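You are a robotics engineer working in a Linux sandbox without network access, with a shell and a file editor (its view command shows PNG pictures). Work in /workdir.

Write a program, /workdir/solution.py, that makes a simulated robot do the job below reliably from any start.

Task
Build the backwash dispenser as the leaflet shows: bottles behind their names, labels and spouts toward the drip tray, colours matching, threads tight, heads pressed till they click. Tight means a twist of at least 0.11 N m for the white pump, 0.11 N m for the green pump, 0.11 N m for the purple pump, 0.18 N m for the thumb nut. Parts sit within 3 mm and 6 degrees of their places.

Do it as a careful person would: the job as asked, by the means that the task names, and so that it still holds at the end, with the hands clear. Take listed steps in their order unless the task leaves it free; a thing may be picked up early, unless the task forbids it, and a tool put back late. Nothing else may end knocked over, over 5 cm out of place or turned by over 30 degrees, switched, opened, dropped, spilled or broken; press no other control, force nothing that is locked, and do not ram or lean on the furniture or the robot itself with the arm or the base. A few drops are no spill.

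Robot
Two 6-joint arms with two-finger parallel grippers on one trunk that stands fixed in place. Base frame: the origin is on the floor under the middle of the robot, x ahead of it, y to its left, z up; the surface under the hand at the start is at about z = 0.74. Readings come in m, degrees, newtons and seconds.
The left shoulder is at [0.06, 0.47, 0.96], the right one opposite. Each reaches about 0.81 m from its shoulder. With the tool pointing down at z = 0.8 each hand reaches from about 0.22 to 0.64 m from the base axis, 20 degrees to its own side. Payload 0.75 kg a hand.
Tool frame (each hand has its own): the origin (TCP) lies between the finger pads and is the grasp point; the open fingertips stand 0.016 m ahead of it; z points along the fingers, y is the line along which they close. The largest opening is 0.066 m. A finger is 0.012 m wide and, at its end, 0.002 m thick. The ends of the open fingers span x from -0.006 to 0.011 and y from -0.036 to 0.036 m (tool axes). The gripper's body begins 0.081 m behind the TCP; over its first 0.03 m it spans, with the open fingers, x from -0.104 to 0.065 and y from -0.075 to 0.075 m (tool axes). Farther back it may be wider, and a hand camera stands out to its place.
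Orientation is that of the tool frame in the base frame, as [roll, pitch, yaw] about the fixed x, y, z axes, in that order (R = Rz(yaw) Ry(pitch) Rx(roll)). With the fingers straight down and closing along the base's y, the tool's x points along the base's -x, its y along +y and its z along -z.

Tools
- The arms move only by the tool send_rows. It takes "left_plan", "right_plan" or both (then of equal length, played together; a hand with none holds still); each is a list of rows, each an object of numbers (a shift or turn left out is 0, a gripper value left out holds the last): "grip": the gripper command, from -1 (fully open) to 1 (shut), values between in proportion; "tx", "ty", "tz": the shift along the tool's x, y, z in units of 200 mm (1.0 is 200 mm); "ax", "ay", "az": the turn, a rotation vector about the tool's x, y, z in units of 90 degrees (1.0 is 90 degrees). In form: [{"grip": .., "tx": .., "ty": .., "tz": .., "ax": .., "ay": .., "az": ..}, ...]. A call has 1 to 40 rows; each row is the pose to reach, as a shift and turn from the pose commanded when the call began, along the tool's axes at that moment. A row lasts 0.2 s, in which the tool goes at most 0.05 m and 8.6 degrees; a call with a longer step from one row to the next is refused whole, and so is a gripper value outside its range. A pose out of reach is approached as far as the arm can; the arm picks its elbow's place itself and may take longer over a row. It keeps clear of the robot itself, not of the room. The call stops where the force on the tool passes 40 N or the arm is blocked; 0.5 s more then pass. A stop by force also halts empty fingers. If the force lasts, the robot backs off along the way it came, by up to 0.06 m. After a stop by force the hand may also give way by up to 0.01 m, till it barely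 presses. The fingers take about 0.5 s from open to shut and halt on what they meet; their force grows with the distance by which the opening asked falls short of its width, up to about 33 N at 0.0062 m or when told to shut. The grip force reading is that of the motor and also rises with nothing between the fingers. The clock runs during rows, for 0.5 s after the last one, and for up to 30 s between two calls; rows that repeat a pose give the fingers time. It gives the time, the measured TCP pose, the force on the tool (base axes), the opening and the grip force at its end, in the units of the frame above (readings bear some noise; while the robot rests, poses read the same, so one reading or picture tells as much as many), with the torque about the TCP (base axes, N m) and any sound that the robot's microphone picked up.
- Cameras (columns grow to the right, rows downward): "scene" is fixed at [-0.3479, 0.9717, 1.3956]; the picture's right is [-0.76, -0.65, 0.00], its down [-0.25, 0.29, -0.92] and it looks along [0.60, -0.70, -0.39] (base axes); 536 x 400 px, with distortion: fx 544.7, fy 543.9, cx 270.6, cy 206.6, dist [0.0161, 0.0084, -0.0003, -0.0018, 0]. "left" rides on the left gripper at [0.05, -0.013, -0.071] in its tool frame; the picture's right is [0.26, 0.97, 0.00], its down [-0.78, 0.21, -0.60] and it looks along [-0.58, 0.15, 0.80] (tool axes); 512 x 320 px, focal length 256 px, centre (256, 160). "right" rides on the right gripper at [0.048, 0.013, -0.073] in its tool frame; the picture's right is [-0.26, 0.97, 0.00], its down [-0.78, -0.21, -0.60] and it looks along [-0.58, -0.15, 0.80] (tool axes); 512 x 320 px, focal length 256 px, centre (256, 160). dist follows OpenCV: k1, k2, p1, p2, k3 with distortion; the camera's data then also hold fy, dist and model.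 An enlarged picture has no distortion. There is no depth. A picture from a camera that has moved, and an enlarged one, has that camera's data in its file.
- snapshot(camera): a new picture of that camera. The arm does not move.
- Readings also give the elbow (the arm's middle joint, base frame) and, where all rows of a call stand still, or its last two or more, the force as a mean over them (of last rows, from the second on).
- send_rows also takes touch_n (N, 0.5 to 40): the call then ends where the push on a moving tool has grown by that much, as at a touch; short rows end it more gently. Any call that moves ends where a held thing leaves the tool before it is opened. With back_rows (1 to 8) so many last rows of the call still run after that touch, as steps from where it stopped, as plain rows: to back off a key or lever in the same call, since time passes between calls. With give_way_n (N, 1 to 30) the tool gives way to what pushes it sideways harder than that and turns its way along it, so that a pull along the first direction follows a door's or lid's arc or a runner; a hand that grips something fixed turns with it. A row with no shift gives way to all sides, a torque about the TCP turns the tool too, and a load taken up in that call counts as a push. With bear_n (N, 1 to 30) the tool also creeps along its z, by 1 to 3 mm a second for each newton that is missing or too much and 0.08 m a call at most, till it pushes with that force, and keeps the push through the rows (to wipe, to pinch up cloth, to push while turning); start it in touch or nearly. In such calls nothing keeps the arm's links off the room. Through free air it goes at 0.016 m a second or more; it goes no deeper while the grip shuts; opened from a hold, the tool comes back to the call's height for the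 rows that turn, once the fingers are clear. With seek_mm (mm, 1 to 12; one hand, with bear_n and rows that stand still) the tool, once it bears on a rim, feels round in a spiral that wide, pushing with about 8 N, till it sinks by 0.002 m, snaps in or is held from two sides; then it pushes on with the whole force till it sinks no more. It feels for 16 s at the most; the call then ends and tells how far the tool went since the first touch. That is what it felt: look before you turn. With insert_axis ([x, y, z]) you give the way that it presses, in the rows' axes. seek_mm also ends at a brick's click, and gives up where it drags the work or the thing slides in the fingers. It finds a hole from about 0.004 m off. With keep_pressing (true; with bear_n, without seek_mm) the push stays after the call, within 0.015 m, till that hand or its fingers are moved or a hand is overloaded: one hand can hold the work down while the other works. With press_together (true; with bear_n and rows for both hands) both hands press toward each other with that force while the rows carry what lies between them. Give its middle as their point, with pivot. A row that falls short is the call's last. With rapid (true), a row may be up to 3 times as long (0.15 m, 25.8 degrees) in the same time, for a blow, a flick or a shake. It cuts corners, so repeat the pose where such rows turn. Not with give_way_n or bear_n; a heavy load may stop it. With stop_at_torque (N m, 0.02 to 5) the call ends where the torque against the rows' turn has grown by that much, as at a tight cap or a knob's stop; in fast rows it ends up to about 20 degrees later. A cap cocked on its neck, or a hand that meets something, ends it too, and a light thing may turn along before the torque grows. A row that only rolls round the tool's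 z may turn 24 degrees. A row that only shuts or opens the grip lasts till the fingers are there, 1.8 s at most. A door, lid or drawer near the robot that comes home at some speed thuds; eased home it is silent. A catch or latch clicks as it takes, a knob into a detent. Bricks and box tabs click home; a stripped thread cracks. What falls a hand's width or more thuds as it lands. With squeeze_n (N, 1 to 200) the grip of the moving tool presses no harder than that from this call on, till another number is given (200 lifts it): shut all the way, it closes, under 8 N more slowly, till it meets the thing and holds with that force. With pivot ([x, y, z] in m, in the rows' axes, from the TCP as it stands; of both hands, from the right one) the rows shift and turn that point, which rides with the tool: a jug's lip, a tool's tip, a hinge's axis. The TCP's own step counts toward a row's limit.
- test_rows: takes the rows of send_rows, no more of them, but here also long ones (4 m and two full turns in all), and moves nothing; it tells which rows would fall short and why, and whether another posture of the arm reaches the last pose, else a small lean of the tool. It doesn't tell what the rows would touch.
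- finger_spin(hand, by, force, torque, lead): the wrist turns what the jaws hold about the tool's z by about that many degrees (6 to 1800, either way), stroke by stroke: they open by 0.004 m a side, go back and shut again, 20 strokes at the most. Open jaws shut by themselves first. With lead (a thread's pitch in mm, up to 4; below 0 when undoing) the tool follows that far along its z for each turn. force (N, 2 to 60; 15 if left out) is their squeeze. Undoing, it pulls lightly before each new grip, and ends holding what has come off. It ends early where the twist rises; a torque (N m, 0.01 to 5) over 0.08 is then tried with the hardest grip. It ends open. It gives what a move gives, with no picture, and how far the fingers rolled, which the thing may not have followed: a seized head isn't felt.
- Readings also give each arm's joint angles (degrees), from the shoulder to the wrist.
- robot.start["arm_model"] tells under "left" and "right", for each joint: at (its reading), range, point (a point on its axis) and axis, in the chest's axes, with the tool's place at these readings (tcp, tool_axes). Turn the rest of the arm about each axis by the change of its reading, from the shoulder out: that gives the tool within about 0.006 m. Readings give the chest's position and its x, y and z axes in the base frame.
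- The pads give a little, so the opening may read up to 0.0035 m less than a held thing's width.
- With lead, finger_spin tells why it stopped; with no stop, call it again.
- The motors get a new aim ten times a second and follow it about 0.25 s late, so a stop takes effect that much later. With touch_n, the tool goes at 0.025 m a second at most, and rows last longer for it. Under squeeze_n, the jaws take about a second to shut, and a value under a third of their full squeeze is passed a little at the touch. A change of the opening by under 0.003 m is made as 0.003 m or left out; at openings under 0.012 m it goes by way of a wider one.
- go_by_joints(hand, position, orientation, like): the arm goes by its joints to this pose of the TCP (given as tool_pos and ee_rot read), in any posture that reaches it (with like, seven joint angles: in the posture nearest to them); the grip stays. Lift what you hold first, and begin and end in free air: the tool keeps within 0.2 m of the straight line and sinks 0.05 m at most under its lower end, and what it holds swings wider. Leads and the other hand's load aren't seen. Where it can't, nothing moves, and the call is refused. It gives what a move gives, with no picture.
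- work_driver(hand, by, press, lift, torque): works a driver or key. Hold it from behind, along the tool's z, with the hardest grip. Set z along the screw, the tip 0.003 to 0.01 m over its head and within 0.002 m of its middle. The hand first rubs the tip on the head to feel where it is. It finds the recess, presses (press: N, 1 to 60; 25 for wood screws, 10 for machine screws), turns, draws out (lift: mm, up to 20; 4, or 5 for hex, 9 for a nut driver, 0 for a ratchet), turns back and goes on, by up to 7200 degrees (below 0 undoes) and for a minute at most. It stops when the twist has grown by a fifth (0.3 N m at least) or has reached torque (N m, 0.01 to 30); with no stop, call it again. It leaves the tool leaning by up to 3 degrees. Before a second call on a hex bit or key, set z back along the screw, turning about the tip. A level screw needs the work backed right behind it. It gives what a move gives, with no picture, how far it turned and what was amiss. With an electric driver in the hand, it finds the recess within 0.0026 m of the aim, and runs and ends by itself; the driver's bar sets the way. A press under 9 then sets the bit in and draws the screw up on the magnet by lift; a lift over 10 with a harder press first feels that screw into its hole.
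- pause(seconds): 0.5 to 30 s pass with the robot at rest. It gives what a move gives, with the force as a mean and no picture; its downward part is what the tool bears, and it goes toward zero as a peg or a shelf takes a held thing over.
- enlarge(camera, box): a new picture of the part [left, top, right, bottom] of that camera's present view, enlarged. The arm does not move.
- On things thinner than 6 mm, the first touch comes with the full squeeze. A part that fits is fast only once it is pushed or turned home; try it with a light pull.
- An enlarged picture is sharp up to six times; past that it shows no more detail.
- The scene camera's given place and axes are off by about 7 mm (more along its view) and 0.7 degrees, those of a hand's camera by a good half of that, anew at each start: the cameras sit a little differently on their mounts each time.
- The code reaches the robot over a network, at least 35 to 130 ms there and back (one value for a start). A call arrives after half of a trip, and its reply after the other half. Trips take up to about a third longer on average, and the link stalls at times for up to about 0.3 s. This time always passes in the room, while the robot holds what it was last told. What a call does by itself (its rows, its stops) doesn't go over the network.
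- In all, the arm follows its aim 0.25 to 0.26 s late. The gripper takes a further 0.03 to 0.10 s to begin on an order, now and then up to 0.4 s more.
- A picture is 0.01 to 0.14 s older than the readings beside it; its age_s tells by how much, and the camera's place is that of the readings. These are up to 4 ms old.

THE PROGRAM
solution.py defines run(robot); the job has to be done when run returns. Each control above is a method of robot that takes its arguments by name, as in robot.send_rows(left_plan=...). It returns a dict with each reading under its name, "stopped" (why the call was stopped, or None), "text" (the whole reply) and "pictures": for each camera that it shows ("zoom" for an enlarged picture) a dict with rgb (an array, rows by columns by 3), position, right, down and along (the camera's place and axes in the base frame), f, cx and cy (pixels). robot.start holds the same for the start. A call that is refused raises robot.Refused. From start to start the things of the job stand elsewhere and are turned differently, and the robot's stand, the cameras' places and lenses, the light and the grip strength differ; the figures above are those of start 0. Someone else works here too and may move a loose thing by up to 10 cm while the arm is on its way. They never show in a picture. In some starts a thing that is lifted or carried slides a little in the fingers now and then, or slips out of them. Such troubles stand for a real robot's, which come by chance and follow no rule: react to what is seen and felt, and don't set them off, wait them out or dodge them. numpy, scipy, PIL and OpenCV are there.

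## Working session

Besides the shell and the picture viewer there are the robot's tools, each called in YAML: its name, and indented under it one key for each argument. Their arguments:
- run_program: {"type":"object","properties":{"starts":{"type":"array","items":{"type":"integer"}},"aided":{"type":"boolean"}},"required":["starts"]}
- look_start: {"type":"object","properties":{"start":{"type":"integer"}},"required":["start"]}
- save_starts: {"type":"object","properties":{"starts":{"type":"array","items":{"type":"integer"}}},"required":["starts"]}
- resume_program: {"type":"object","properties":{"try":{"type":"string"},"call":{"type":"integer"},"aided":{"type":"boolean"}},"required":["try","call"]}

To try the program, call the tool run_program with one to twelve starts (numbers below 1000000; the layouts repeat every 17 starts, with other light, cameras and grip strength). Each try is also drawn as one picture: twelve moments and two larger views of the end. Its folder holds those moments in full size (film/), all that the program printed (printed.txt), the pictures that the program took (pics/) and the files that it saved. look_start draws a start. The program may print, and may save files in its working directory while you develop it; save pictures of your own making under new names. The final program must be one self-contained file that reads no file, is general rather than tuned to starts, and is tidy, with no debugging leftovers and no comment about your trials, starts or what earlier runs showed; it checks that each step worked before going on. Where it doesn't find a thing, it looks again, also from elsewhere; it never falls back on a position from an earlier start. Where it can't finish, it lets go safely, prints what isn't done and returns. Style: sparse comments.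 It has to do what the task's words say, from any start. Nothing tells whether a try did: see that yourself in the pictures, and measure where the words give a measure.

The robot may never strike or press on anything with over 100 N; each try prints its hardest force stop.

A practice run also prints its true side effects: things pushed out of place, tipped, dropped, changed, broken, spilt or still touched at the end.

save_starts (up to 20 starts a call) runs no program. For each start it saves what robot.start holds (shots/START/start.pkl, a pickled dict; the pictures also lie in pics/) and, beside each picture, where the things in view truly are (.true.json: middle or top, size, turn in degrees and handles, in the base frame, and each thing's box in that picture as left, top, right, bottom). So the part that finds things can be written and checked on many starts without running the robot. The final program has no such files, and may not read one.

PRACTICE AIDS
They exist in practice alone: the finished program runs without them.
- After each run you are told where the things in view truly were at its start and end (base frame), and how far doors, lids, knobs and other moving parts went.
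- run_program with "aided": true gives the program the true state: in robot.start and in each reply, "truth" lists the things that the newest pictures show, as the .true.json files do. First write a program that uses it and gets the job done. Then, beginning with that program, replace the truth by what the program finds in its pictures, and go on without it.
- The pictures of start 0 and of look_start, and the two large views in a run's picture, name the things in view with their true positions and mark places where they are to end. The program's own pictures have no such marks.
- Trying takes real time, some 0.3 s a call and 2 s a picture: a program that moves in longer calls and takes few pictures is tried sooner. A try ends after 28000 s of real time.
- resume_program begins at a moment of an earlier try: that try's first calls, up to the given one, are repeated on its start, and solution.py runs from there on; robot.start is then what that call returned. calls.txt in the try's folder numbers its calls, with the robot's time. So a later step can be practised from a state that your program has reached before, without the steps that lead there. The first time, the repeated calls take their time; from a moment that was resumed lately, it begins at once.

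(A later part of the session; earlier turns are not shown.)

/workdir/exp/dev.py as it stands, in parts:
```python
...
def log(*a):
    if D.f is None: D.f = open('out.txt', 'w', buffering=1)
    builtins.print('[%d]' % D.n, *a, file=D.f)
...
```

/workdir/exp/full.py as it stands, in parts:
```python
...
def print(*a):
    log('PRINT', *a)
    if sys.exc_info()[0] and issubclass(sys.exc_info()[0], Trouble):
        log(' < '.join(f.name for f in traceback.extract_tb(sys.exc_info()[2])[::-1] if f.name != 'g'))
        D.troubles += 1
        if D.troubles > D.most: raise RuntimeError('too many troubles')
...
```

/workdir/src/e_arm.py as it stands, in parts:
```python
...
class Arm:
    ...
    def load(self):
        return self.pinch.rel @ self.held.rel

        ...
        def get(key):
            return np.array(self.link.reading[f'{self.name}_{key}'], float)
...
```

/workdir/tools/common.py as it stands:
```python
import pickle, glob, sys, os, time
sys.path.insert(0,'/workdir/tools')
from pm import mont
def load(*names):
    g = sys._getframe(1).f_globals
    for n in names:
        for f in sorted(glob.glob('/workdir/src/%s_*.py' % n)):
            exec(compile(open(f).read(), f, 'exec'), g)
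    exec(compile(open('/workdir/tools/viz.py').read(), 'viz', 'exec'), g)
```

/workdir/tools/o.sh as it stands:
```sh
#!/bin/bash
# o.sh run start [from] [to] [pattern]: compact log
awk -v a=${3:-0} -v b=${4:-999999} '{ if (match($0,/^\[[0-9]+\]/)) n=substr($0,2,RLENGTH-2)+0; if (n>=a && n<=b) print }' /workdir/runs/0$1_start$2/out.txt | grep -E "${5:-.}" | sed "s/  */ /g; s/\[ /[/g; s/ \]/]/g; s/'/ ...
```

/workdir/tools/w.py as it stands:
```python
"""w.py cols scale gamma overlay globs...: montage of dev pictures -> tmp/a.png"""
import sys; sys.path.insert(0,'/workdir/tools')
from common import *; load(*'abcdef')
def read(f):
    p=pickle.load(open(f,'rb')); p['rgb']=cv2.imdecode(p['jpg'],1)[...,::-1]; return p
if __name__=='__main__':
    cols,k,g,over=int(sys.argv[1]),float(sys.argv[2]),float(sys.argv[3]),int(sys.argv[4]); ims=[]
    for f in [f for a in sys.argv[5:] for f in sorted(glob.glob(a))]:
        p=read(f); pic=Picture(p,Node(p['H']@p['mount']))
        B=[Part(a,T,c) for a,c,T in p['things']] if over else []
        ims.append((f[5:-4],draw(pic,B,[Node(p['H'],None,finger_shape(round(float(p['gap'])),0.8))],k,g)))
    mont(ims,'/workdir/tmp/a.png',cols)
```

run_program:
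  starts: [86,87,89,95,97,99,100,94,101]
  aided: true

```text
start 86: the program ran to its end; ended at 1598 s after 992 calls; force stops 0; side effects: none; picture: runs/032_start86/film.png
truly, at the start (base frame, m): shampoo refill bottle middle [0.517, 0.447, 0.802], turned -103.0 degrees; conditioner refill bottle middle [0.425, 0.418, 0.802], turned -135.0 degrees; toner refill bottle middle [0.468, 0.328, 0.802], turned -51.0 degrees; locking bar middle [0.606, 0.432, 0.758], turned -86.0 degrees; drip tray middle [0.444, -0.038, 0.749], turned -86.0 degrees; drip grid middle [0.394, 0.212, 0.755], turned -84.0 degrees; white pump middle [0.421, -0.258, 0.752], turned -41.0 degrees; white pump head middle [0.587, -0.234, 0.749], turned -75.0 degrees; green pump middle [0.442, 0.061, 0.761], turned -6.0 degrees; green pump head middle [0.568, -0.397, 0.749], turned 81.0 degrees; purple pump middle [0.741, -0.227, 0.759], turned -81.0 degrees; purple pump head middle [0.596, -0.179, 0.749], turned -99.0 degrees; thumb nut middle [0.469, -0.178, 0.748], turned 158.0 degrees; thumb nut middle [0.47, -0.368, 0.748], turned -144.0 degrees; pump holder middle [0.702, -0.184, 0.796], turned -86.0 degrees; dispenser stand middle [0.588, 0.102, 0.804], turned -88.0 degrees
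truly, at the end (base frame, m): shampoo refill bottle middle [0.578, 0.174, 0.814], turned -81.0 degrees; conditioner refill bottle middle [0.588, 0.105, 0.814], turned -83.0 degrees; toner refill bottle middle [0.599, 0.037, 0.814], turned -81.0 degrees; locking bar middle [0.587, 0.105, 0.852], turned -81.0 degrees; drip tray middle [0.528, 0.095, 0.761], turned -81.0 degrees; drip grid middle [0.53, 0.095, 0.771], turned -81.0 degrees; white pump middle [0.421, -0.258, 0.752], turned -41.0 degrees; white pump head middle [0.587, -0.234, 0.749], turned -75.0 degrees; green pump middle [0.588, 0.105, 0.833], turned 109.0 degrees; green pump head middle [0.568, -0.397, 0.749], turned 81.0 degrees; purple pump middle [0.756, -0.219, 0.755], turned -16.0 degrees; purple pump head middle [0.436, -0.022, 0.749], turned -146.0 degrees; thumb nut middle [0.568, 0.232, 0.864], turned 147.0 degrees; thumb nut middle [0.608, -0.021, 0.864], turned -104.0 degrees

start 87: the program ran to its end; ended at 2476 s after 1657 calls; force stops 0; side effects: none; picture: runs/032_start87/film.png
truly, at the start (base frame, m): shampoo refill bottle middle [0.517, 0.334, 0.802], turned -85.0 degrees; conditioner refill bottle middle [0.525, 0.501, 0.802], turned -10.0 degrees; toner refill bottle middle [0.532, 0.232, 0.802], turned -130.0 degrees; locking bar middle [0.648, 0.342, 0.758], turned -93.0 degrees; drip tray middle [0.433, -0.097, 0.749], turned 82.0 degrees; drip grid middle [0.371, 0.336, 0.755], turned 88.0 degrees; white pump middle [0.41, -0.349, 0.752], turned 175.0 degrees; white pump head middle [0.497, -0.28, 0.749], turned -78.0 degrees; green pump middle [0.383, -0.25, 0.752], turned 148.0 degrees; green pump head middle [0.495, -0.416, 0.749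], turned 27.0 degrees; purple pump middle [0.645, -0.273, 0.756], turned -93.0 degrees; purple pump head middle [0.533, -0.194, 0.749], turned 54.0 degrees; thumb nut middle [0.358, -0.361, 0.748], turned 86.0 degrees; thumb nut middle [0.345, -0.423, 0.748], turned 5.0 degrees; dispenser stand middle [0.574, 0.021, 0.804], turned -93.0 degrees; pump holder middle [0.613, -0.282, 0.796], turned -93.0 degrees
truly, at the end (base frame, m): shampoo refill bottle middle [0.566, 0.104, 0.814], turned -82.0 degrees; conditioner refill bottle middle [0.578, 0.036, 0.814], turned -82.0 degrees; toner refill bottle middle [0.59, -0.033, 0.814], turned -79.0 degrees; locking bar middle [0.579, 0.035, 0.852], turned -80.0 degrees; drip tray middle [0.519, 0.024, 0.761], turned 100.0 degrees; drip grid middle [0.519, 0.023, 0.771], turned 100.0 degrees; white pump middle [0.566, 0.104, 0.833], turned 177.0 degrees; white pump head middle [0.549, 0.105, 0.902], turned -91.0 degrees; green pump middle [0.578, 0.036, 0.833], turned -162.0 degrees; green pump head middle [0.562, 0.033, 0.901], turned -81.0 degrees; purple pump middle [0.59, -0.033, 0.833], turned -169.0 degrees; purple pump head middle [0.574, -0.037, 0.901], turned -78.0 degrees; thumb nut middle [0.555, 0.162, 0.864], turned 122.0 degrees; thumb nut middle [0.601, -0.09, 0.864], turned 77.0 degrees

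start 89: the program ran to its end; ended at 2394 s after 1552 calls; force stops 0; side effects: none; picture: runs/032_start89/film.png
truly, at the start (base frame, m): shampoo refill bottle middle [0.488, 0.295, 0.802], turned -72.0 degrees; conditioner refill bottle middle [0.532, 0.426, 0.802], turned -13.0 degrees; toner refill bottle middle [0.492, 0.195, 0.802], turned -66.0 degrees; locking bar middle [0.621, 0.284, 0.758], turned -110.0 degrees; drip tray middle [0.356, -0.161, 0.749], turned -101.0 degrees; drip grid middle [0.384, 0.208, 0.755], turned -103.0 degrees; white pump middle [0.338, -0.335, 0.755], turned -57.0 degrees; white pump head middle [0.452, -0.354, 0.749], turned -101.0 degrees; green pump middle [0.613, -0.471, 0.752], turned 11.0 degrees; green pump head middle [0.428, -0.425, 0.749], turned -120.0 degrees; purple pump middle [0.648, -0.263, 0.755], turned -31.0 degrees; purple pump head middle [0.445, -0.246, 0.749], turned -105.0 degrees; thumb nut middle [0.685, -0.387, 0.748], turned -142.0 degrees; thumb nut middle [0.355, -0.508, 0.748], turned 88.0 degrees; dispenser stand middle [0.53, -0.026, 0.804], turned -96.0 degrees; pump holder middle [0.546, -0.321, 0.796], turned -101.0 degrees
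truly, at the end (base frame, m): shampoo refill bottle middle [0.569, 0.037, 0.814], turned -99.0 degrees; conditioner refill bottle middle [0.559, -0.032, 0.814], turned -100.0 degrees; toner refill bottle middle [0.549, -0.101, 0.814], turned -96.0 degrees; locking bar middle [0.56, -0.032, 0.852], turned -98.0 degrees; drip tray middle [0.499, -0.023, 0.761], turned -98.0 degrees; drip grid middle [0.498, -0.022, 0.771], turned -98.0 degrees; white pump middle [0.569, 0.037, 0.833], turned -167.0 degrees; white pump head middle [0.553, 0.039, 0.902], turned -99.0 degrees; green pump middle [0.559, -0.032, 0.833], turned -83.0 degrees; green pump head middle [0.543, -0.03, 0.901], turned -99.0 degrees; purple pump middle [0.549, -0.101, 0.833], turned 52.0 degrees; purple pump head middle [0.533, -0.1, 0.902], turned -96.0 degrees; thumb nut middle [0.578, 0.095, 0.864], turned -162.0 degrees; thumb nut middle [0.541, -0.159, 0.864], turned 147.0 degrees; pump holder middle [0.543, -0.322, 0.796], turned -103.0 degrees

start 95: the program ran to its end; ended at 2376 s after 1547 calls; force stops 0; side effects: none; picture: runs/032_start95/film.png
truly, at the start (base frame, m): shampoo refill bottle middle [0.442, 0.318, 0.802], turned -94.0 degrees; conditioner refill bottle middle [0.351, 0.458, 0.802], turned -113.0 degrees; toner refill bottle middle [0.456, 0.237, 0.802], turned -107.0 degrees; locking bar middle [0.579, 0.402, 0.758], turned -98.0 degrees; drip tray middle [0.376, -0.091, 0.749], turned -88.0 degrees; drip grid middle [0.347, 0.221, 0.755], turned -97.0 degrees; white pump middle [0.418, -0.053, 0.76], turned -30.0 degrees; white pump head middle [0.518, -0.235, 0.749], turned -94.0 degrees; green pump middle [0.308, -0.247, 0.755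], turned 94.0 degrees; green pump head middle [0.507, -0.338, 0.749], turned 18.0 degrees; purple pump middle [0.708, -0.241, 0.752], turned -57.0 degrees; purple pump head middle [0.494, -0.148, 0.749], turned -93.0 degrees; thumb nut middle [0.43, -0.435, 0.748], turned 90.0 degrees; thumb nut middle [0.429, -0.322, 0.748], turned 100.0 degrees; dispenser stand middle [0.545, 0.046, 0.804], turned -88.0 degrees
truly, at the end (base frame, m): shampoo refill bottle middle [0.578, 0.116, 0.814], turned -90.0 degrees; conditioner refill bottle middle [0.58, 0.046, 0.814], turned -90.0 degrees; toner refill bottle middle [0.582, -0.023, 0.814], turned -89.0 degrees; locking bar middle [0.58, 0.047, 0.852], turned -88.0 degrees; drip tray middle [0.519, 0.045, 0.761], turned -88.0 degrees; drip grid middle [0.518, 0.046, 0.771], turned -88.0 degrees; white pump middle [0.578, 0.116, 0.833], turned -170.0 degrees; white pump head middle [0.562, 0.116, 0.902], turned -89.0 degrees; green pump middle [0.58, 0.046, 0.833], turned -150.0 degrees; green pump head middle [0.564, 0.046, 0.901], turned -88.0 degrees; purple pump middle [0.582, -0.023, 0.833], turned 133.0 degrees; purple pump head middle [0.565, -0.025, 0.901], turned -86.0 degrees; thumb nut middle [0.584, -0.082, 0.864], turned 113.0 degrees; thumb nut middle [0.577, 0.174, 0.864], turned 85.0 degrees

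start 97: the program ran to its end; ended at 721 s after 489 calls; force stops 0; side effects: none; picture: runs/032_start97/film.png
truly, at the start (base frame, m): shampoo refill bottle middle [0.462, 0.378, 0.802], turned -104.0 degrees; conditioner refill bottle middle [0.516, 0.478, 0.802], turned -122.0 degrees; toner refill bottle middle [0.551, 0.309, 0.802], turned 114.0 degrees; locking bar middle [0.644, 0.402, 0.758], turned -78.0 degrees; drip tray middle [0.429, -0.06, 0.749], turned -68.0 degrees; drip grid middle [0.428, 0.167, 0.755], turned -86.0 degrees; white pump middle [0.382, -0.292, 0.756], turned 6.0 degrees; white pump head middle [0.582, -0.215, 0.749], turned -78.0 degrees; green pump middle [0.408, -0.354, 0.752], turned 37.0 degrees; green pump head middle [0.567, -0.335, 0.749], turned 78.0 degrees; purple pump middle [0.748, -0.239, 0.755], turned 124.0 degrees; purple pump head middle [0.553, -0.122, 0.749], turned -128.0 degrees; thumb nut middle [0.432, -0.203, 0.748], turned 116.0 degrees; thumb nut middle [0.629, -0.262, 0.748], turned 75.0 degrees; dispenser stand middle [0.582, 0.085, 0.804], turned -85.0 degrees; pump holder middle [0.706, -0.192, 0.796], turned -94.0 degrees
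truly, at the end (base frame, m): shampoo refill bottle middle [0.613, 0.158, 0.814], turned -85.0 degrees; conditioner refill bottle middle [0.52, 0.474, 0.802], turned -117.0 degrees; toner refill bottle middle [0.624, 0.019, 0.814], turned -86.0 degrees; locking bar middle [0.644, 0.402, 0.758], turned -78.0 degrees; drip tray middle [0.558, 0.083, 0.761], turned -86.0 degrees; drip grid middle [0.558, 0.082, 0.771], turned -86.0 degrees; white pump middle [0.382, -0.292, 0.756], turned 6.0 degrees; white pump head middle [0.582, -0.215, 0.749], turned -78.0 degrees; green pump middle [0.408, -0.354, 0.752], turned 37.0 degrees; green pump head middle [0.567, -0.335, 0.749], turned 78.0 degrees; purple pump middle [0.748, -0.239, 0.755], turned 124.0 degrees; purple pump head middle [0.553, -0.122, 0.749], turned -128.0 degrees; thumb nut middle [0.432, -0.203, 0.748], turned 116.0 degrees; thumb nut middle [0.629, -0.262, 0.748], turned 75.0 degrees

start 99: the program ran to its end; ended at 2404 s after 1601 calls; force stops 0; side effects: none; picture: runs/032_start99/film.png
truly, at the start (base frame, m): shampoo refill bottle middle [0.449, 0.366, 0.802], turned -69.0 degrees; conditioner refill bottle middle [0.437, 0.468, 0.802], turned -97.0 degrees; toner refill bottle middle [0.479, 0.244, 0.802], turned -99.0 degrees; locking bar middle [0.584, 0.379, 0.758], turned -74.0 degrees; drip tray middle [0.419, -0.142, 0.749], turned -102.0 degrees; drip grid middle [0.34, 0.192, 0.755], turned 118.0 degrees; white pump middle [0.477, -0.366, 0.755], turned 39.0 degrees; white pump head middle [0.543, -0.268, 0.749], turned 44.0 degrees; green pump middle [0.53, -0.455, 0.755], turned -132.0 degrees; green pump head middle [0.577, -0.374, 0.749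], turned -94.0 degrees; purple pump middle [0.62, -0.455, 0.755], turned -164.0 degrees; purple pump head middle [0.533, -0.174, 0.749], turned 117.0 degrees; thumb nut middle [0.392, -0.392, 0.748], turned 132.0 degrees; thumb nut middle [0.731, -0.295, 0.748], turned 17.0 degrees; pump holder middle [0.652, -0.276, 0.796], turned -84.0 degrees; dispenser stand middle [0.565, 0.016, 0.804], turned -84.0 degrees
truly, at the end (base frame, m): shampoo refill bottle middle [0.551, 0.089, 0.814], turned -80.0 degrees; conditioner refill bottle middle [0.565, 0.021, 0.814], turned -77.0 degrees; toner refill bottle middle [0.578, -0.048, 0.814], turned -80.0 degrees; locking bar middle [0.565, 0.022, 0.852], turned -78.0 degrees; drip tray middle [0.505, 0.009, 0.761], turned -79.0 degrees; drip grid middle [0.506, 0.009, 0.771], turned -79.0 degrees; white pump middle [0.551, 0.089, 0.833], turned -151.0 degrees; white pump head middle [0.534, 0.087, 0.901], turned -83.0 degrees; green pump middle [0.565, 0.021, 0.833], turned -148.0 degrees; green pump head middle [0.549, 0.016, 0.901], turned -73.0 degrees; purple pump middle [0.578, -0.048, 0.833], turned -171.0 degrees; purple pump head middle [0.562, -0.051, 0.901], turned -79.0 degrees; thumb nut middle [0.59, -0.105, 0.864], turned -166.0 degrees; thumb nut middle [0.539, 0.146, 0.864], turned -12.0 degrees

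start 100: the program ran to its end; ended at 2336 s after 1456 calls; force stops 0; side effects: none; picture: runs/032_start100/film.png
truly, at the start (base frame, m): shampoo refill bottle middle [0.579, 0.346, 0.802], turned -178.0 degrees; conditioner refill bottle middle [0.429, 0.375, 0.802], turned -92.0 degrees; toner refill bottle middle [0.556, 0.233, 0.802], turned -98.0 degrees; locking bar middle [0.664, 0.34, 0.758], turned -95.0 degrees; drip tray middle [0.354, -0.126, 0.749], turned 65.0 degrees; drip grid middle [0.354, 0.179, 0.755], turned -116.0 degrees; white pump middle [0.248, -0.345, 0.755], turned 91.0 degrees; white pump head middle [0.433, -0.292, 0.749], turned -64.0 degrees; green pump middle [0.67, -0.33, 0.755], turned -8.0 degrees; green pump head middle [0.422, -0.379, 0.749], turned -82.0 degrees; purple pump middle [0.379, -0.171, 0.767], turned -146.0 degrees; purple pump head middle [0.467, -0.201, 0.749], turned 103.0 degrees; thumb nut middle [0.513, -0.461, 0.748], turned -4.0 degrees; thumb nut middle [0.651, -0.29, 0.748], turned -179.0 degrees; pump holder middle [0.556, -0.315, 0.796], turned -86.0 degrees; dispenser stand middle [0.525, 0.007, 0.804], turned -95.0 degrees
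truly, at the end (base frame, m): shampoo refill bottle middle [0.521, 0.09, 0.814], turned -84.0 degrees; conditioner refill bottle middle [0.531, 0.021, 0.814], turned -82.0 degrees; toner refill bottle middle [0.541, -0.049, 0.814], turned -81.0 degrees; locking bar middle [0.532, 0.021, 0.852], turned -82.0 degrees; drip tray middle [0.471, 0.012, 0.761], turned 98.0 degrees; drip grid middle [0.471, 0.011, 0.771], turned -82.0 degrees; white pump middle [0.521, 0.09, 0.833], turned -144.0 degrees; white pump head middle [0.505, 0.088, 0.901], turned -83.0 degrees; green pump middle [0.531, 0.021, 0.833], turned -170.0 degrees; green pump head middle [0.514, 0.019, 0.901], turned -83.0 degrees; purple pump middle [0.541, -0.049, 0.833], turned -112.0 degrees; purple pump head middle [0.524, -0.052, 0.901], turned -80.0 degrees; thumb nut middle [0.513, 0.148, 0.864], turned -149.0 degrees; pump holder middle [0.554, -0.318, 0.796], turned -87.0 degrees

start 94: the program ran to its end; ended at 2408 s after 1581 calls; force stops 0; side effects: none; picture: runs/032_start94/film.png
truly, at the start (base frame, m): shampoo refill bottle middle [0.483, 0.363, 0.802], turned -84.0 degrees; conditioner refill bottle middle [0.483, 0.546, 0.802], turned -23.0 degrees; toner refill bottle middle [0.48, 0.273, 0.802], turned -72.0 degrees; locking bar middle [0.614, 0.373, 0.758], turned -92.0 degrees; drip tray middle [0.367, -0.073, 0.749], turned -92.0 degrees; drip grid middle [0.377, 0.164, 0.755], turned -104.0 degrees; white pump middle [0.412, -0.337, 0.755], turned 114.0 degrees; white pump head middle [0.475, -0.251, 0.749], turned -77.0 degrees; green pump middle [0.294, -0.184, 0.749], turned -144.0 degrees; green pump head middle [0.475, -0.337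, 0.749], turned 168.0 degrees; purple pump middle [0.63, -0.149, 0.759], turned 85.0 degrees; purple pump head middle [0.507, -0.153, 0.749], turned 84.0 degrees; thumb nut middle [0.372, -0.38, 0.748], turned 178.0 degrees; thumb nut middle [0.314, -0.406, 0.748], turned 28.0 degrees; pump holder middle [0.591, -0.251, 0.796], turned -92.0 degrees; dispenser stand middle [0.546, 0.051, 0.804], turned -92.0 degrees
truly, at the end (base frame, m): shampoo refill bottle middle [0.536, 0.133, 0.814], turned -80.0 degrees; conditioner refill bottle middle [0.55, 0.065, 0.814], turned -78.0 degrees; toner refill bottle middle [0.564, -0.004, 0.814], turned -80.0 degrees; locking bar middle [0.55, 0.064, 0.852], turned -78.0 degrees; drip tray middle [0.491, 0.052, 0.761], turned -78.0 degrees; drip grid middle [0.492, 0.052, 0.771], turned -78.0 degrees; white pump middle [0.536, 0.133, 0.833], turned -161.0 degrees; white pump head middle [0.52, 0.13, 0.901], turned -80.0 degrees; green pump middle [0.55, 0.065, 0.833], turned -129.0 degrees; green pump head middle [0.534, 0.061, 0.901], turned -76.0 degrees; purple pump middle [0.564, -0.004, 0.833], turned -161.0 degrees; purple pump head middle [0.548, -0.007, 0.901], turned -79.0 degrees; thumb nut middle [0.524, 0.19, 0.864], turned -154.0 degrees; thumb nut middle [0.576, -0.061, 0.864], turned 96.0 degrees

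start 101: the program ran to its end; ended at 604 s after 426 calls; force stops 0; side effects: none; picture: runs/032_start101/film.png
truly, at the start (base frame, m): shampoo refill bottle middle [0.347, 0.208, 0.802], turned -76.0 degrees; conditioner refill bottle middle [0.438, 0.409, 0.802], turned 89.0 degrees; toner refill bottle middle [0.446, 0.221, 0.802], turned 128.0 degrees; locking bar middle [0.582, 0.355, 0.758], turned -91.0 degrees; drip tray middle [0.341, -0.14, 0.749], turned -101.0 degrees; drip grid middle [0.362, 0.411, 0.755], turned -94.0 degrees; white pump middle [0.354, -0.334, 0.752], turned -7.0 degrees; white pump head middle [0.51, -0.348, 0.749], turned -125.0 degrees; green pump middle [0.688, -0.222, 0.752], turned -71.0 degrees; green pump head middle [0.561, -0.465, 0.749], turned -68.0 degrees; purple pump middle [0.468, -0.465, 0.753], turned -4.0 degrees; purple pump head middle [0.475, -0.265, 0.749], turned -65.0 degrees; thumb nut middle [0.396, 0.03, 0.748], turned -4.0 degrees; thumb nut middle [0.375, -0.494, 0.748], turned -66.0 degrees; dispenser stand middle [0.523, 0.013, 0.804], turned -90.0 degrees; pump holder middle [0.601, -0.302, 0.796], turned -92.0 degrees
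truly, at the end (base frame, m): shampoo refill bottle middle [0.558, 0.083, 0.814], turned -90.0 degrees; conditioner refill bottle middle [0.266, 0.197, 0.766], turned 61.0 degrees; toner refill bottle middle [0.56, -0.056, 0.814], turned -90.0 degrees; locking bar middle [0.582, 0.355, 0.758], turned -91.0 degrees; drip tray middle [0.498, 0.014, 0.761], turned -90.0 degrees; drip grid middle [0.498, 0.014, 0.771], turned -90.0 degrees; white pump middle [0.354, -0.334, 0.752], turned -7.0 degrees; white pump head middle [0.51, -0.348, 0.749], turned -125.0 degrees; green pump middle [0.688, -0.222, 0.752], turned -71.0 degrees; green pump head middle [0.561, -0.465, 0.749], turned -68.0 degrees; purple pump middle [0.468, -0.465, 0.753], turned -4.0 degrees; purple pump head middle [0.475, -0.265, 0.749], turned -65.0 degrees; thumb nut middle [0.396, 0.03, 0.748], turned -4.0 degrees; thumb nut middle [0.375, -0.494, 0.748], turned -66.0 degrees
```

```bash
cd /workdir; for s in 86 87 89 95 97 99 100 94 101; do echo == $s; W=130 tools/o.sh 32 $s 0 99999 "PRINT| < |Error|end:|left the tool|thud"; done
```

```text
== 86
[982] PRINT Trouble: the purple pump is out of reach.
[982] in_the_way < uncover < fetch < bring < install < persist
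[985] PRINT Trouble: the purple pump is out of reach.
[985] in_the_way < uncover < fetch < bring < install < persist
[988] PRINT Trouble: the purple pump is out of reach.
[988] in_the_way < uncover < fetch < bring < install < persist
[988] PRINT Trouble: the purple pump is out of reach.
[988] in_the_way < uncover < fetch < bring < install < persist
[988] PRINT Not done: fitting the purple pump, and the steps after it.
[992] end: real 1711 s, cpu 121 s, clock 1597.6
== 87
[355] * send_rows stopped in row 9 (left hand): the held thing left the tool; the commanded pose is now the None
[355] PRINT Trouble: the green bottle slipped out.
[355] send < follow < slide < lift < fetch < bring < install < persist
[1657] end: real 2742 s, cpu 212 s, clock 2476.1
== 89
[1102] PRINT Trouble: the fingers miss the white pump.
[1102] stroke < screw < persist
[1225] * send_rows stopped in row 13 (left hand): the held thing left the tool; the commanded pose is now the None
[1363] PRINT Trouble: the purple head does not sit right.
[1363] install < persist
[1552] end: real 2646 s, cpu 180 s, clock 2393.8
== 95
[443] * send_rows stopped in row 8 (left hand): the held thing left the tool; the commanded pose is now the thud
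[443] PRINT Trouble: the nut slipped out.
[443] send < follow < travel < go < install < persist
[827] PRINT Trouble: the fingers miss the nut.
[827] stroke < screw < persist
[1547] end: real 2527 s, cpu 164 s, clock 2376.3
== 97
[419] PRINT Trouble: the left arm was stopped on its way: out of reach.
[419] travel < go < install < persist
[438] PRINT Trouble: the left arm was stopped on its way: out of reach.
[438] travel < go < install < persist
[457] PRINT Trouble: the left arm was stopped on its way: out of reach.
[457] travel < go < install < persist
[476] PRINT Trouble: the left arm was stopped on its way: out of reach.
[476] travel < go < install < persist
[486] PRINT Not done: fitting the green bottle, and the steps after it.
[489] end: real 603 s, cpu 89 s, clock 720.8
== 99
[1568] PRINT Not done: the green head is off its place.
[1601] end: real 2644 s, cpu 180 s, clock 2404.3
== 100
[1456] end: real 2578 s, cpu 210 s, clock 2335.8
== 94
[1581] end: real 2635 s, cpu 204 s, clock 2407.6
== 101
[147] * send_rows stopped in row 10 (left hand): the held thing left the tool; the commanded pose is now the None
[147] PRINT Trouble: the grid slipped out.
[147] send < follow < slide < lift < fetch < bring < install < persist
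[264] * send_rows stopped in row 5 (left hand): the held thing left the tool; the commanded pose is now the None
[264] PRINT Trouble: the white bottle slipped out.
[264] send < follow < travel < go < install < persist
[397] * send_rows stopped in row 7 (left hand): the held thing left the tool; the commanded pose is now the thud
[397] PRINT Trouble: the green bottle slipped out.
[397] send < follow < travel < go < install < persist
[417] PRINT Trouble: the green bottle is out of reach.
[417] in_the_way < uncover < fetch < bring < install < persist
[420] PRINT Trouble: the green bottle is out of reach.
[420] in_the_way < uncover < fetch < bring < install < persist
[423] PRINT Trouble: the green bottle is out of reach.
[423] in_the_way < uncover < fetch < bring < install < persist
[423] PRINT Not done: fitting the green bottle, and the steps after it.
[426] end: real 505 s, cpu 82 s, clock 604.3
```

```bash
cd /workdir && W=150 tools/o.sh 32 87 1555 1700 "sight|wiggle|PRINT|STEP|plan|measure|snap"; echo;  W=150 tools/o.sh 32 99 1300 1700 "sight|wiggle|PRINT|STEP inst|plan|snap" | tail -62
```

```text
[1588] measure (0.89 47, [0.08 0.06 -0.38] mm [0.07 0.43 0.1] deg, sd, [0.17 0.24 0.18] mm [0.67 0.84 0.69] deg, gap 24.5, ([-0.7, -0.3, 13.8]))
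[1588] sight [0.21 -0.61 5.4 0.39 0.35 -0.02] sc 0.89 F [-0.7 -0.3 13.8] err [-0.2 0.7 0.2] tilt 1
[1589] * send_rows snap
[1589] wiggle (([-0.5, -0.4, -0.1, 0.5, 0.9, 0.]), array([-0.1, -1.1, 23.]))
[1596] sight [-0.44 0.02 1.31 -1.23 0.57 0.16] sc 0.77 F [5.5 -3.5 -0.8] err [-0.2 -2.8 0.2] tilt 2
[1596] STEP install (white head,) True ([0.549, 0.105, 0.902], [0.892, 0.912], -91.0, 2) clock 2393.5 real 2686
[1596] STEP push_home (white head,) True ([0.549, 0.105, 0.902], [0.892, 0.912], -91.0, 2) clock 2393.5 real 2686
[1603] sight [-0.18 0.19 1.05 -0.26 -0.47 1.54] sc 0.94 F [2. -1.4 2.] err [0.1 0.4 0.6] tilt 0
[1606] sight [-0.63 -0.95 1.22 0.24 -1.49 -4.32] sc 0.94 F [2. -1.4 2.] err [0.1 -0.3 1.3] tilt 0
[1609] sight [0.25 0.08 1.15 -0.42 0.21 -1.25] sc 0.85 F [2. -1.4 2.] err [-0.8 0.1 0.9] tilt 0
[1612] sight [-5.08 -2.42 3.43 -2.6 2.92 -5.39] sc 0.84 F [2. -1.4 2.] err [-4.2 -4.1 2.9] tilt 2
[1615] sight [0.05 0.76 0.34 -0.43 -0.41 40.] sc 0.91 F [2. -1.4 2.] err [-0.1 0.2 0.6] tilt 0
[1618] sight [-0.62 -0.61 0.7 1.72 -1.02 -34.66] sc 0.91 F [2. -1.4 2.] err [-0.4 1.6 0.8] tilt 0
[1621] sight [-0.43 -0.27 0.61 -0.37 -0.74 56.96] sc 0.00 F [2. -1.4 2.] err [0.3 -0.6 0.9] tilt 0
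[1624] sight [0.21 0.89 0.23 0.75 -1.08 -20.88] sc 0.94 F [2. -1.4 2.] err [1.2 0.5 0.3] tilt 0
[1633] sight [0.28 0.05 1.48 -1.4 -1.9 1.68] sc 0.74 F [-5.2 0.9 -0.1] err [-0.3 -3.5 -0.4] tilt 2
[1633] STEP review True () clock 2423.6 real 2712
[1653] STEP return_holder True () clock 2470.8 real 2739
[1657] STEP rest True () clock 2476.1 real 2742

[1318] plan ==== green head right cost 4.7 direct grasp [-3.7 -2.1 20.6] yaw -150.0 tilt 127.5 lean 53/52 q [5. 42. 108. 136. 28. -154.] [46. 46. 61. 
[1334] sight [-0.42 -1.82 40.45 -0.43 0.19 0.74] sc 0.91 F [-5.2 -5.4 -1.7] err [-1.4 0.3 0.2] tilt 0
[1338] sight [2.61 -0.75 21.79 0.11 -0.09 0.32] sc 0.93 F [1. 0.6 1.3] err [-1.7 1.1 -0.5] tilt 0
[1366] sight [-0.07 0.11 6.22 -0.35 -0.98 -0.72] sc 0.92 F [-0.9 -0.6 6.5] err [-1.5 0. -0.4] tilt 1
[1367] wiggle (([-0.3, -0.6, 2.4, 0.3, -0.5, 0.2]), array([3.9, 4.2, 19.1]))
[1368] * send_rows snap
[1368] wiggle (([-0.5, -0.7, 0.5, 0.7, -0.8, -0.]), array([1.1, 0.9, 27.8]))
[1375] sight [-0.13 0.15 0.49 0.71 -0.75 4.97] sc 0.92 F [-0.6 -0.8 -0.1] err [-1.7 0.1 -0.1] tilt 1
[1375] STEP install (green head,) True ([0.549, 0.016, 0.901], [0.891, 0.911], -73.0, 1) clock 2109.9 real 2345
[1375] plan ==== purple head right cost 2.0 relay grasp [2.2 2.7 21.] yaw -130.0 tilt 180.0 lean 0/0 q [32. 53. 63. -3. 65. 136.] [4. 36. 97. -3. 48. 
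[1392] plan ==== purple head right cost 1.8 direct grasp [-1.8 -1. 21.5] yaw -150.0 tilt 142.5 lean 38/38 q [17. 52. 74. -31. 82. 143.] [40. 45. 56. -
[1409] sight [-1.14 -3.09 35.7 0.13 0.59 -0.55] sc 0.96 F [-5.8 -5.1 -1.4] err [-0.5 0.1 -0.4] tilt 1
[1413] sight [-0.62 0.64 20.71 0.04 -0.05 0.2] sc 0.93 F [1.6 0.4 2.5] err [-0.8 0.6 -0.6] tilt 0
[1439] sight [-0.4 -0.07 5.59 -0.45 -0.72 -0.57] sc 0.90 F [-5. -4.9 8.6] err [-1.2 0.6 0.1] tilt 1
[1440] * send_rows snap
[1440] wiggle (([0.2, -0.1, -0. , 0.2, -0.4, -0.]), array([1.1, 1.8, 23.7]))
[1447] sight [-0.5 0.07 0.3 -0.09 -0.45 0.26] sc 0.90 F [1.6 0.8 0.9] err [-0.5 0.3 -0.1] tilt 0
[1447] STEP install (purple head,) True ([0.562, -0.051, 0.901], [0.892, 0.911], -79.0, 0) clock 2201.0 real 2448
[1447] plan ==== white head right cost 2.2 relay grasp [2.4 -0.4 21.4] yaw 170.0 tilt 172.5 lean 7/8 q [23. 50. 69. 5. 65. -105.] [56. 54. 62. -3. 59.
[1456] plan ==== white head right cost 2.3 relay grasp [1. -0.8 21.6] yaw 140.0 tilt 165.0 lean 15/15 q [26. 40. 90. 17. 46. -78.] [59. 55. 61. -3. 51
[1471] plan ==== white head left cost 1.2 direct grasp [0.1 -0.1 21.7] yaw 130.0 tilt 157.5 lean 22/22 q [-62. 56. 60. 23. 72. -114.] [-38. 42. 57. -0
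[1487] sight [-4.51 -2.24 38.84 5.61 3.69 -4.91] sc 0.91 F [-7.1 5.1 -1.8] err [-0.9 0.5 -0.4] tilt 7
[1491] sight [-1.05 1.66 17.85 0.62 -0.12 -0.73] sc 0.86 F [6.9 -5.8 0.4] err [-1.9 0.6 -0.5] tilt 0
[1523] sight [-0.02 0.16 6.1 0.2 1.26 -0.2] sc 0.86 F [-5. 3.8 9.] err [-1.2 0.2 0.1] tilt 1
[1524] * send_rows snap
[1524] wiggle (([-1.6, 0.9, -4.2, 1. , 1.1, 0.1]), array([6.7, -3.3, 21.9]))
[1531] sight [-0.3 0.23 0.6 -0.06 -0.22 -3.98] sc 0.88 F [4.7 -2.4 -0.4] err [-1.4 0.4 0.2] tilt 0
[1531] STEP install (white head,) True ([0.534, 0.087, 0.901], [0.892, 0.911], -83.0, 0) clock 2309.9 real 2578
[1538] sight [-1.25 -0.44 0.66 0.46 0.66 -105.9] sc 0.97 F [2. -0.7 2.4] err [-1.9 -0.1 0.9] tilt 0
[1541] sight [-0.46 0.07 0.25 0.44 -0.28 0.26] sc 0.89 F [2. -0.7 2.4] err [-0.4 0.3 -0.1] tilt 0
[1544] sight [-0.84 0. 0.89 0.48 -0.23 5.31] sc 0.95 F [2. -0.7 2.4] err [-2.1 -0.2 0.5] tilt 0
[1547] sight [-2.15 -1.48 1.35 0.77 0.76 9.75] sc 0.95 F [2. -0.7 2.4] err [-4.2 -0.8 1.4] tilt 0
[1550] sight [0.27 -0.33 -0.26 0.49 -1.36 -20.8] sc 0.94 F [2. -0.7 2.4] err [1. 1.4 -0.2] tilt 0
[1553] sight [0.49 0.93 0.07 -0.39 -0.49 20.] sc 0.95 F [2. -0.7 2.4] err [-1.1 -0.1 0.1] tilt 0
[1556] sight [-0.43 -0.28 -0.34 0.35 -0.86 19.2] sc 0.00 F [2. -0.7 2.4] err [-0.2 0.5 -0.1] tilt 0
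[1559] sight [-0.02 0.3 0.67 0.01 -0.59 -4.18] sc 0.88 F [2. -0.7 2.4] err [-1.4 0.5 0.2] tilt 0
[1568] sight [0.23 0.17 0.33 0.63 -0.17 5.33] sc 0.92 F [-4.7 2.7 0.8] err [-1.2 0.2 -0.] tilt 0
[1568] PRINT Not done: the green head is off its place.
[1577] sight [0.49 -0.13 -0.05 -0.84 -0.31 0.] sc 0.92 F [-5.8 3.2 -1.2] err [-1.3 0.2 0.] tilt 0
```

```bash
cd /workdir && cat > tools/c.py <<'E'
"""c.py run start from to: the calls"""
import pickle,numpy as np,sys
np.set_printoptions(precision=1,suppress=True,linewidth=200)
r,s,a,b=sys.argv[1:5]
L=pickle.load(open('/workdir/runs/0%s_start%s/log.pkl'%(r,s),'rb'))['calls']
for c in L:
    if int(a)<=c['n']<=int(b) and c['cmd']:
        for k,v in c['cmd'].items(): print(c['n'],k[0],*['%s=%s'%(x[-4:],y) for x,y in c['opt'].items()],'q',c['q'][k].round().astype(int),'c-q',v[-1]-c['q'][k],np.array(c[k+'_tool_pos'])*1000,c[k+'_contact_force'],'g%.1f'%(c[k+'_finger_gap']*1000),(c['stopped'] or '')[15:70],c.get('heard') or '')
E
python tools/c.py 32 87 1584 1594 | sed 's/  */ /g'; python tools/c.py 32 99 1363 1373 | sed 's/  */ /g'; python tools/c.py 32 99 1520 1529 | sed 's/  */ /g'; python tools/w.py 3 0.9 0.8 1 runs/032_start87/p015{86,87,88,94,95,96}*.pkl runs/032_start87/p0163[123]*.pkl
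```

```text
1584 l plan=1 q [-35 37 67 -5 44 3] c-q [ 0.6 2.1 1.2 -0.6 0. 0.8] [566.9 103.2 926.4] [-0.7, -0.4, 13.5] g24.5 
1585 l plan=1 q [-35 36 67 -6 44 3] c-q [ 0.6 2.2 0.7 -0.4 1. 0.9] [566.7 103.4 926.3] [-0.7, -0.3, 13.8] g24.5 
1589 l plan=5 q [-35 37 67 -6 44 3] c-q [ 0.7 3.9 2. -0.7 1.4 1.1] [566.1 103.4 920.7] [-0.1, -1.1, 23.0] g24.4 snap
1590 l plan=6 q [-35 37 67 -6 44 3] c-q [ 0.3 1.3 0. -0.8 0.4 0.9] [565.9 103.8 921.9] [-3.5, 1.5, 6.4] g24.4 
1591 l plan=2 ze_n=200 q [-35 37 67 -6 44 3] c-q [ 0.3 0.8 -0.1 -0.8 0.1 1. ] [564.3 104.5 915.3] [-2.3, -0.5, 0.8] g34.4 
1592 l plan=7 q [-35 30 72 -6 48 3] c-q [ 0.6 -0.7 0. -0.7 0.3 0.9] [540.5 121.2 948.8] [5.7, -4.0, 0.0] g34.4 
1593 l plan=1 ze_n=200 q [-34 30 72 -6 48 3] c-q [ 0.6 -0.7 -0.1 -1. 0.3 1. ] [541. 122.4 948.8] [5.5, -3.5, -0.8] g66.0 
1363 r plan=1 q [ 46 46 61 -13 21 13] c-q [ 0.1 0.7 2. -1. 0. 1.1] [560.8 22.5 914.1] [-0.9, -0.6, 6.5] g24.5 
1367 r plan=5 q [45 46 61 -9 21 9] c-q [-0.3 2.8 3.4 -1.9 1.4 2.1] [560.4 21.8 910. ] [3.9, 4.2, 19.1] g24.5 
1368 r plan=5 q [ 45 46 62 -10 20 10] c-q [-0.3 4.5 4.5 -1.3 1.6 1.7] [560.1 21.7 908. ] [1.1, 0.9, 27.8] g24.5 snap
1369 r plan=10 q [45 46 62 -9 20 10] c-q [-0. -0.8 1.7 -2.4 -0.5 2.5] [559.9 21.7 907.7] [0.0, 0.8, 3.2] g24.5 
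1370 r plan=2 ze_n=200 q [45 46 62 -9 20 10] c-q [-0. -0.8 1.2 -2.3 -0.2 2.3] [558.7 20.7 903.7] [2.9, 3.1, 1.0] g34.6 
1371 r plan=7 q [ 46 35 78 -11 17 12] c-q [ 0.1 -2. 1.7 -2.4 -0.6 2.6] [523.6 -9.2 927.1] [4.7, 4.0, -0.3] g34.6 
1372 r plan=1 ze_n=200 q [ 46 35 78 -11 16 12] c-q [ 0.2 -1.9 1.6 -2.3 -0.4 2.5] [524. -9.3 927.8] [-0.6, -0.8, -0.1] g65.5 
1520 l plan=1 q [-37 43 54 -2 61 -3] c-q [ 0.4 1.9 0.3 -0.5 0.2 0.9] [550.9 87.1 918.8] [-5.0, 3.8, 9.0] g24.5 
1524 l plan=5 q [-38 43 55 0 60 -4] c-q [-0.1 3.6 1.1 -0.7 1.6 0.6] [549.3 87.4 908.5] [6.7, -3.3, 21.9] g22.7 snap
1525 l plan=6 q [-38 43 55 0 60 -4] c-q [ 0.1 0.7 0.3 -0.6 0.2 0.5] [549.6 87.1 908.6] [1.5, -1.7, 6.5] g22.7 
1526 l plan=2 ze_n=200 q [-38 43 55 -1 60 -4] c-q [ 0.1 0.7 0.5 -0.4 -0. 0.5] [549.3 86.9 909.1] [0.1, -0.4, 0.4] g34.6 
1527 l plan=8 q [-38 37 59 0 63 -4] c-q [ 0.2 -0. -1.5 -0.6 1.3 0.5] [530.2 102.3 947.3] [6.1, -3.7, 0.0] g34.6 
1528 l plan=1 ze_n=200 q [-38 37 59 -1 64 -4] c-q [ 0.2 0. -1.7 -0.6 1. 0.5] [529. 103.3 946.8] [4.7, -2.4, -0.4] g65.5 
```

View /workdir/tmp/a.png

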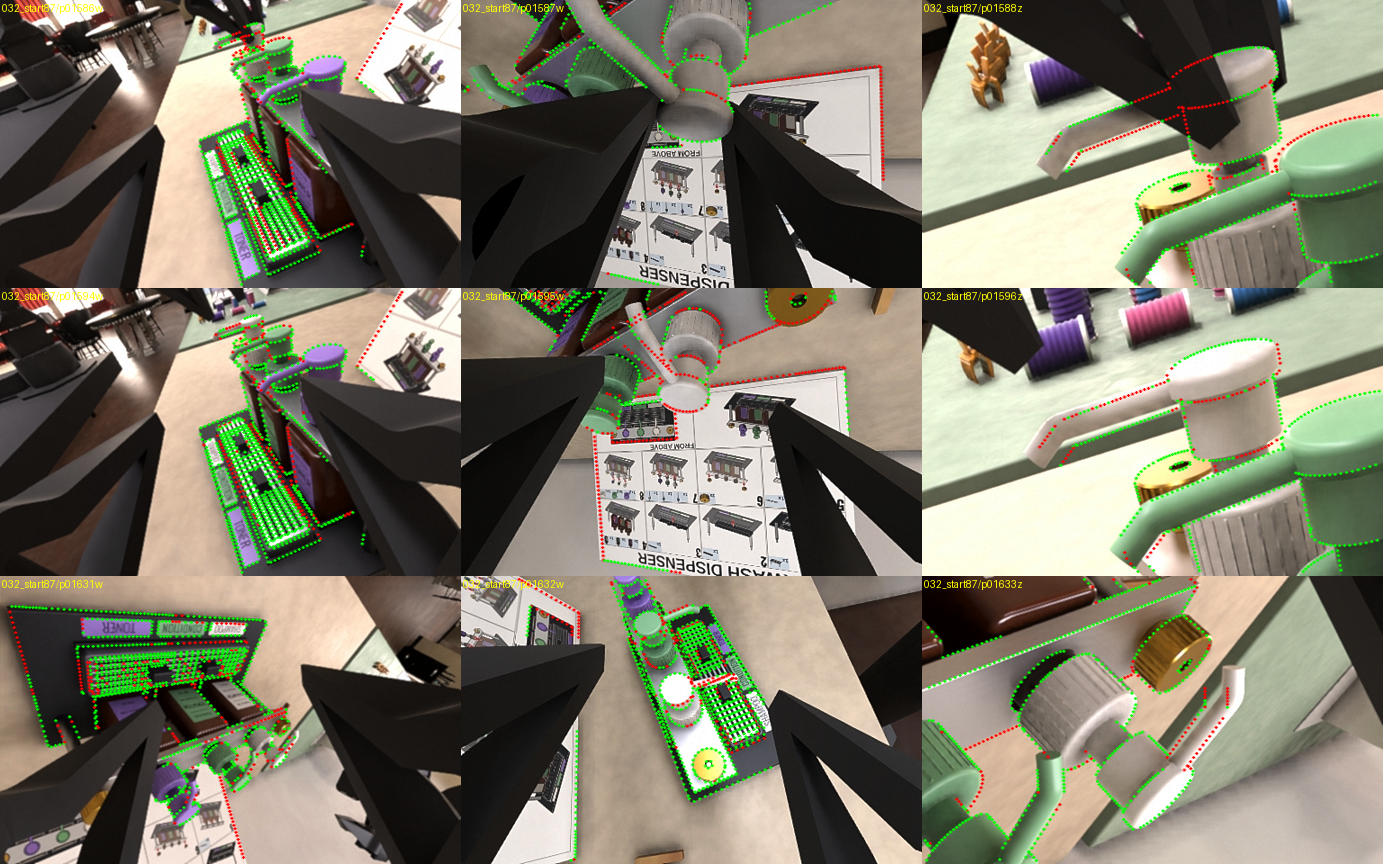

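```bash
cd /workdir && sed -n '/^def search/,$p' src/d_fit.py; grep -n "^def \|^class \|    def " src/d_fit.py src/b_shape.py | cut -d: -f3- | tr '\n' ';'
```

```text
def search(pic, body, poses, reach, others=(), grain=2.0, keep=4, on_table=True):
    """Slides the body's outline, in each pose, over the picture; gives the best poses with their scores."""
    home, found, middle = body.rel, [], apply(poses[0], body.shape.middle)
    level = level_for(pic, middle, grain)
    R = int(reach * MM * pic.f / max(pic.local(middle)[2], 0.03) / level) + 1
    maps, painted = edge_maps(pic, level), pic.tints is not None and len(body.tints)
    if painted:
        tints, layer = np.unique(body.tints, return_inverse=True)
        maps = np.r_[maps, [cv2.resize(np.float32(pic.tints & t > 0), maps.shape[:0:-1], interpolation=cv2.INTER_AREA)
                            for t in tints]]
    maps = np.pad(maps, ((0, 0), (2 * R + 2,) * 2, (2 * R + 2,) * 2), constant_values=0.25)
    for T in poses:
        body.T = T
        local, n, pol, weight, _ = outline(pic, body, others, 4.0 * level, -R * level)
        if len(local) < 6:
            continue
        k, weight = layers(n, pol), balanced(weight, n)
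        if painted:
            on = pic.inside(pic.project(apply(T, body.shape.spots)), -R * level)
            local, k = np.r_[local, body.shape.spots[on]], np.r_[k, 24 + layer[on]]
            weight = np.r_[weight, np.full(on.sum(), 0.4 * weight.sum() / len(on))]
        u = np.round((pic.project(apply(T, local)) + 0.5) / level - 0.5).astype(int) + R + 2
        total = np.zeros((2 * R + 1,) * 2, np.float32)
        for (x, y), j, w in zip(u, k, weight):
            total += np.float32(w) * maps[j, y:y + 2 * R + 1, x:x + 2 * R + 1]
        total /= weight.sum() + 1.0
        tops = np.argwhere(total >= ndimage.maximum_filter(total, 5))
        for y, x in tops[np.argsort(-total[tuple(tops.T)])[:keep]]:
            to = pic.project(body.middle) + (np.array([x, y]) - R) * level
            if on_table:
                to = pic.lift(to, body.middle[2])
            else:
                to = pic.camera.p + pic.rays(to) * pic.local(body.middle)[2]
            found.append((total[y, x], shift(*to - body.middle) @ T))
    body.rel = home
    return distinct(found, body.shape, 3 * grain, keep)
class Picture:;    def __init__(self, data, camera):;    def hues(self):;    def classify(self, cast):;    def at(self, image, X):;    def shows(self, X, others):;    def local(self, X):;    def project(self, X):;    def inside(self, u, margin=2):;    def rays(self, u):;    def lift(self, u, z):;def sample(image, u):;def hidden(eye, X, bodies, own=None, grow=0.7 * MM):;def outline(pic, body, others=(), spacing=5.0, margin=3):;def balanced(weight, n):;def edge_peaks(pic, u, n, pol, reach):;class Track:;    def __init__(self, pic, body, others, reach):;    def match(self, blur):;    def equations(self, nodes, blur):;class Fit:;    def __init__(self, pics, bodies, free, others=(), reach=4.0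, priors=None, pairs=None):;    def score(self, body):;    def cov(self, node):;def edge_maps(pic, level):;def level_for(pic, X, grain):;def layers(n, pol):;def distinct(found, shape, apart, keep):;def sweep(pics, body, poses, shifts, others, keep=4, grain=1.2):;def search(pic, body, poses, reach, others=(), grain=2.0, keep=4, on_table=True):;class Shape:;    def __init__(self):;    def paint(self, tint, x, y, z):;    def hull(self, points):;    def box(self, x, y, z):;    def rod(self, a, b, ra, rb=None, outline=1.0, pol=0):;    def drum(self, z0, z1, r0, r1=None, at=(0, 0), **kw):;    def curve(self, points, tangents, out, radius, pol, weight):;    def count(self, length):;    def edge(self, a, b, out, radius=0.0, pol=0, weight=1.0):;    def ring(self, z, r, at=(0, 0), up=0.0, radius=0.0, pol=0, weight=1.0):;    def rect(self, x, y, z, up=0.0, radius=0.0, pol=0, weight=1.0, trim=0.5):;    def uprights(self, x, y, z, radius=0.0, pol=0, weight=1.0):;    def block(self, x, y, z, radius=0.0, pol=0, weight=1.0, foot=0.5):;    def walls(self, x, y, z, thick, bevel=0.0):;    def done(self):;    def points(self):;    def distance(self, X):;    def hides(self, eye, X, grow):;def pm(half, middle=0.0):;class Node:;    def __init__(self, rel, parent=None, shape=None, eye=None):;    def T(self):;    def T(self, T):;    def p(self):;    def middle(self):;    def tints(self):;    def attach(self, parent):;    def chain(self):;
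```

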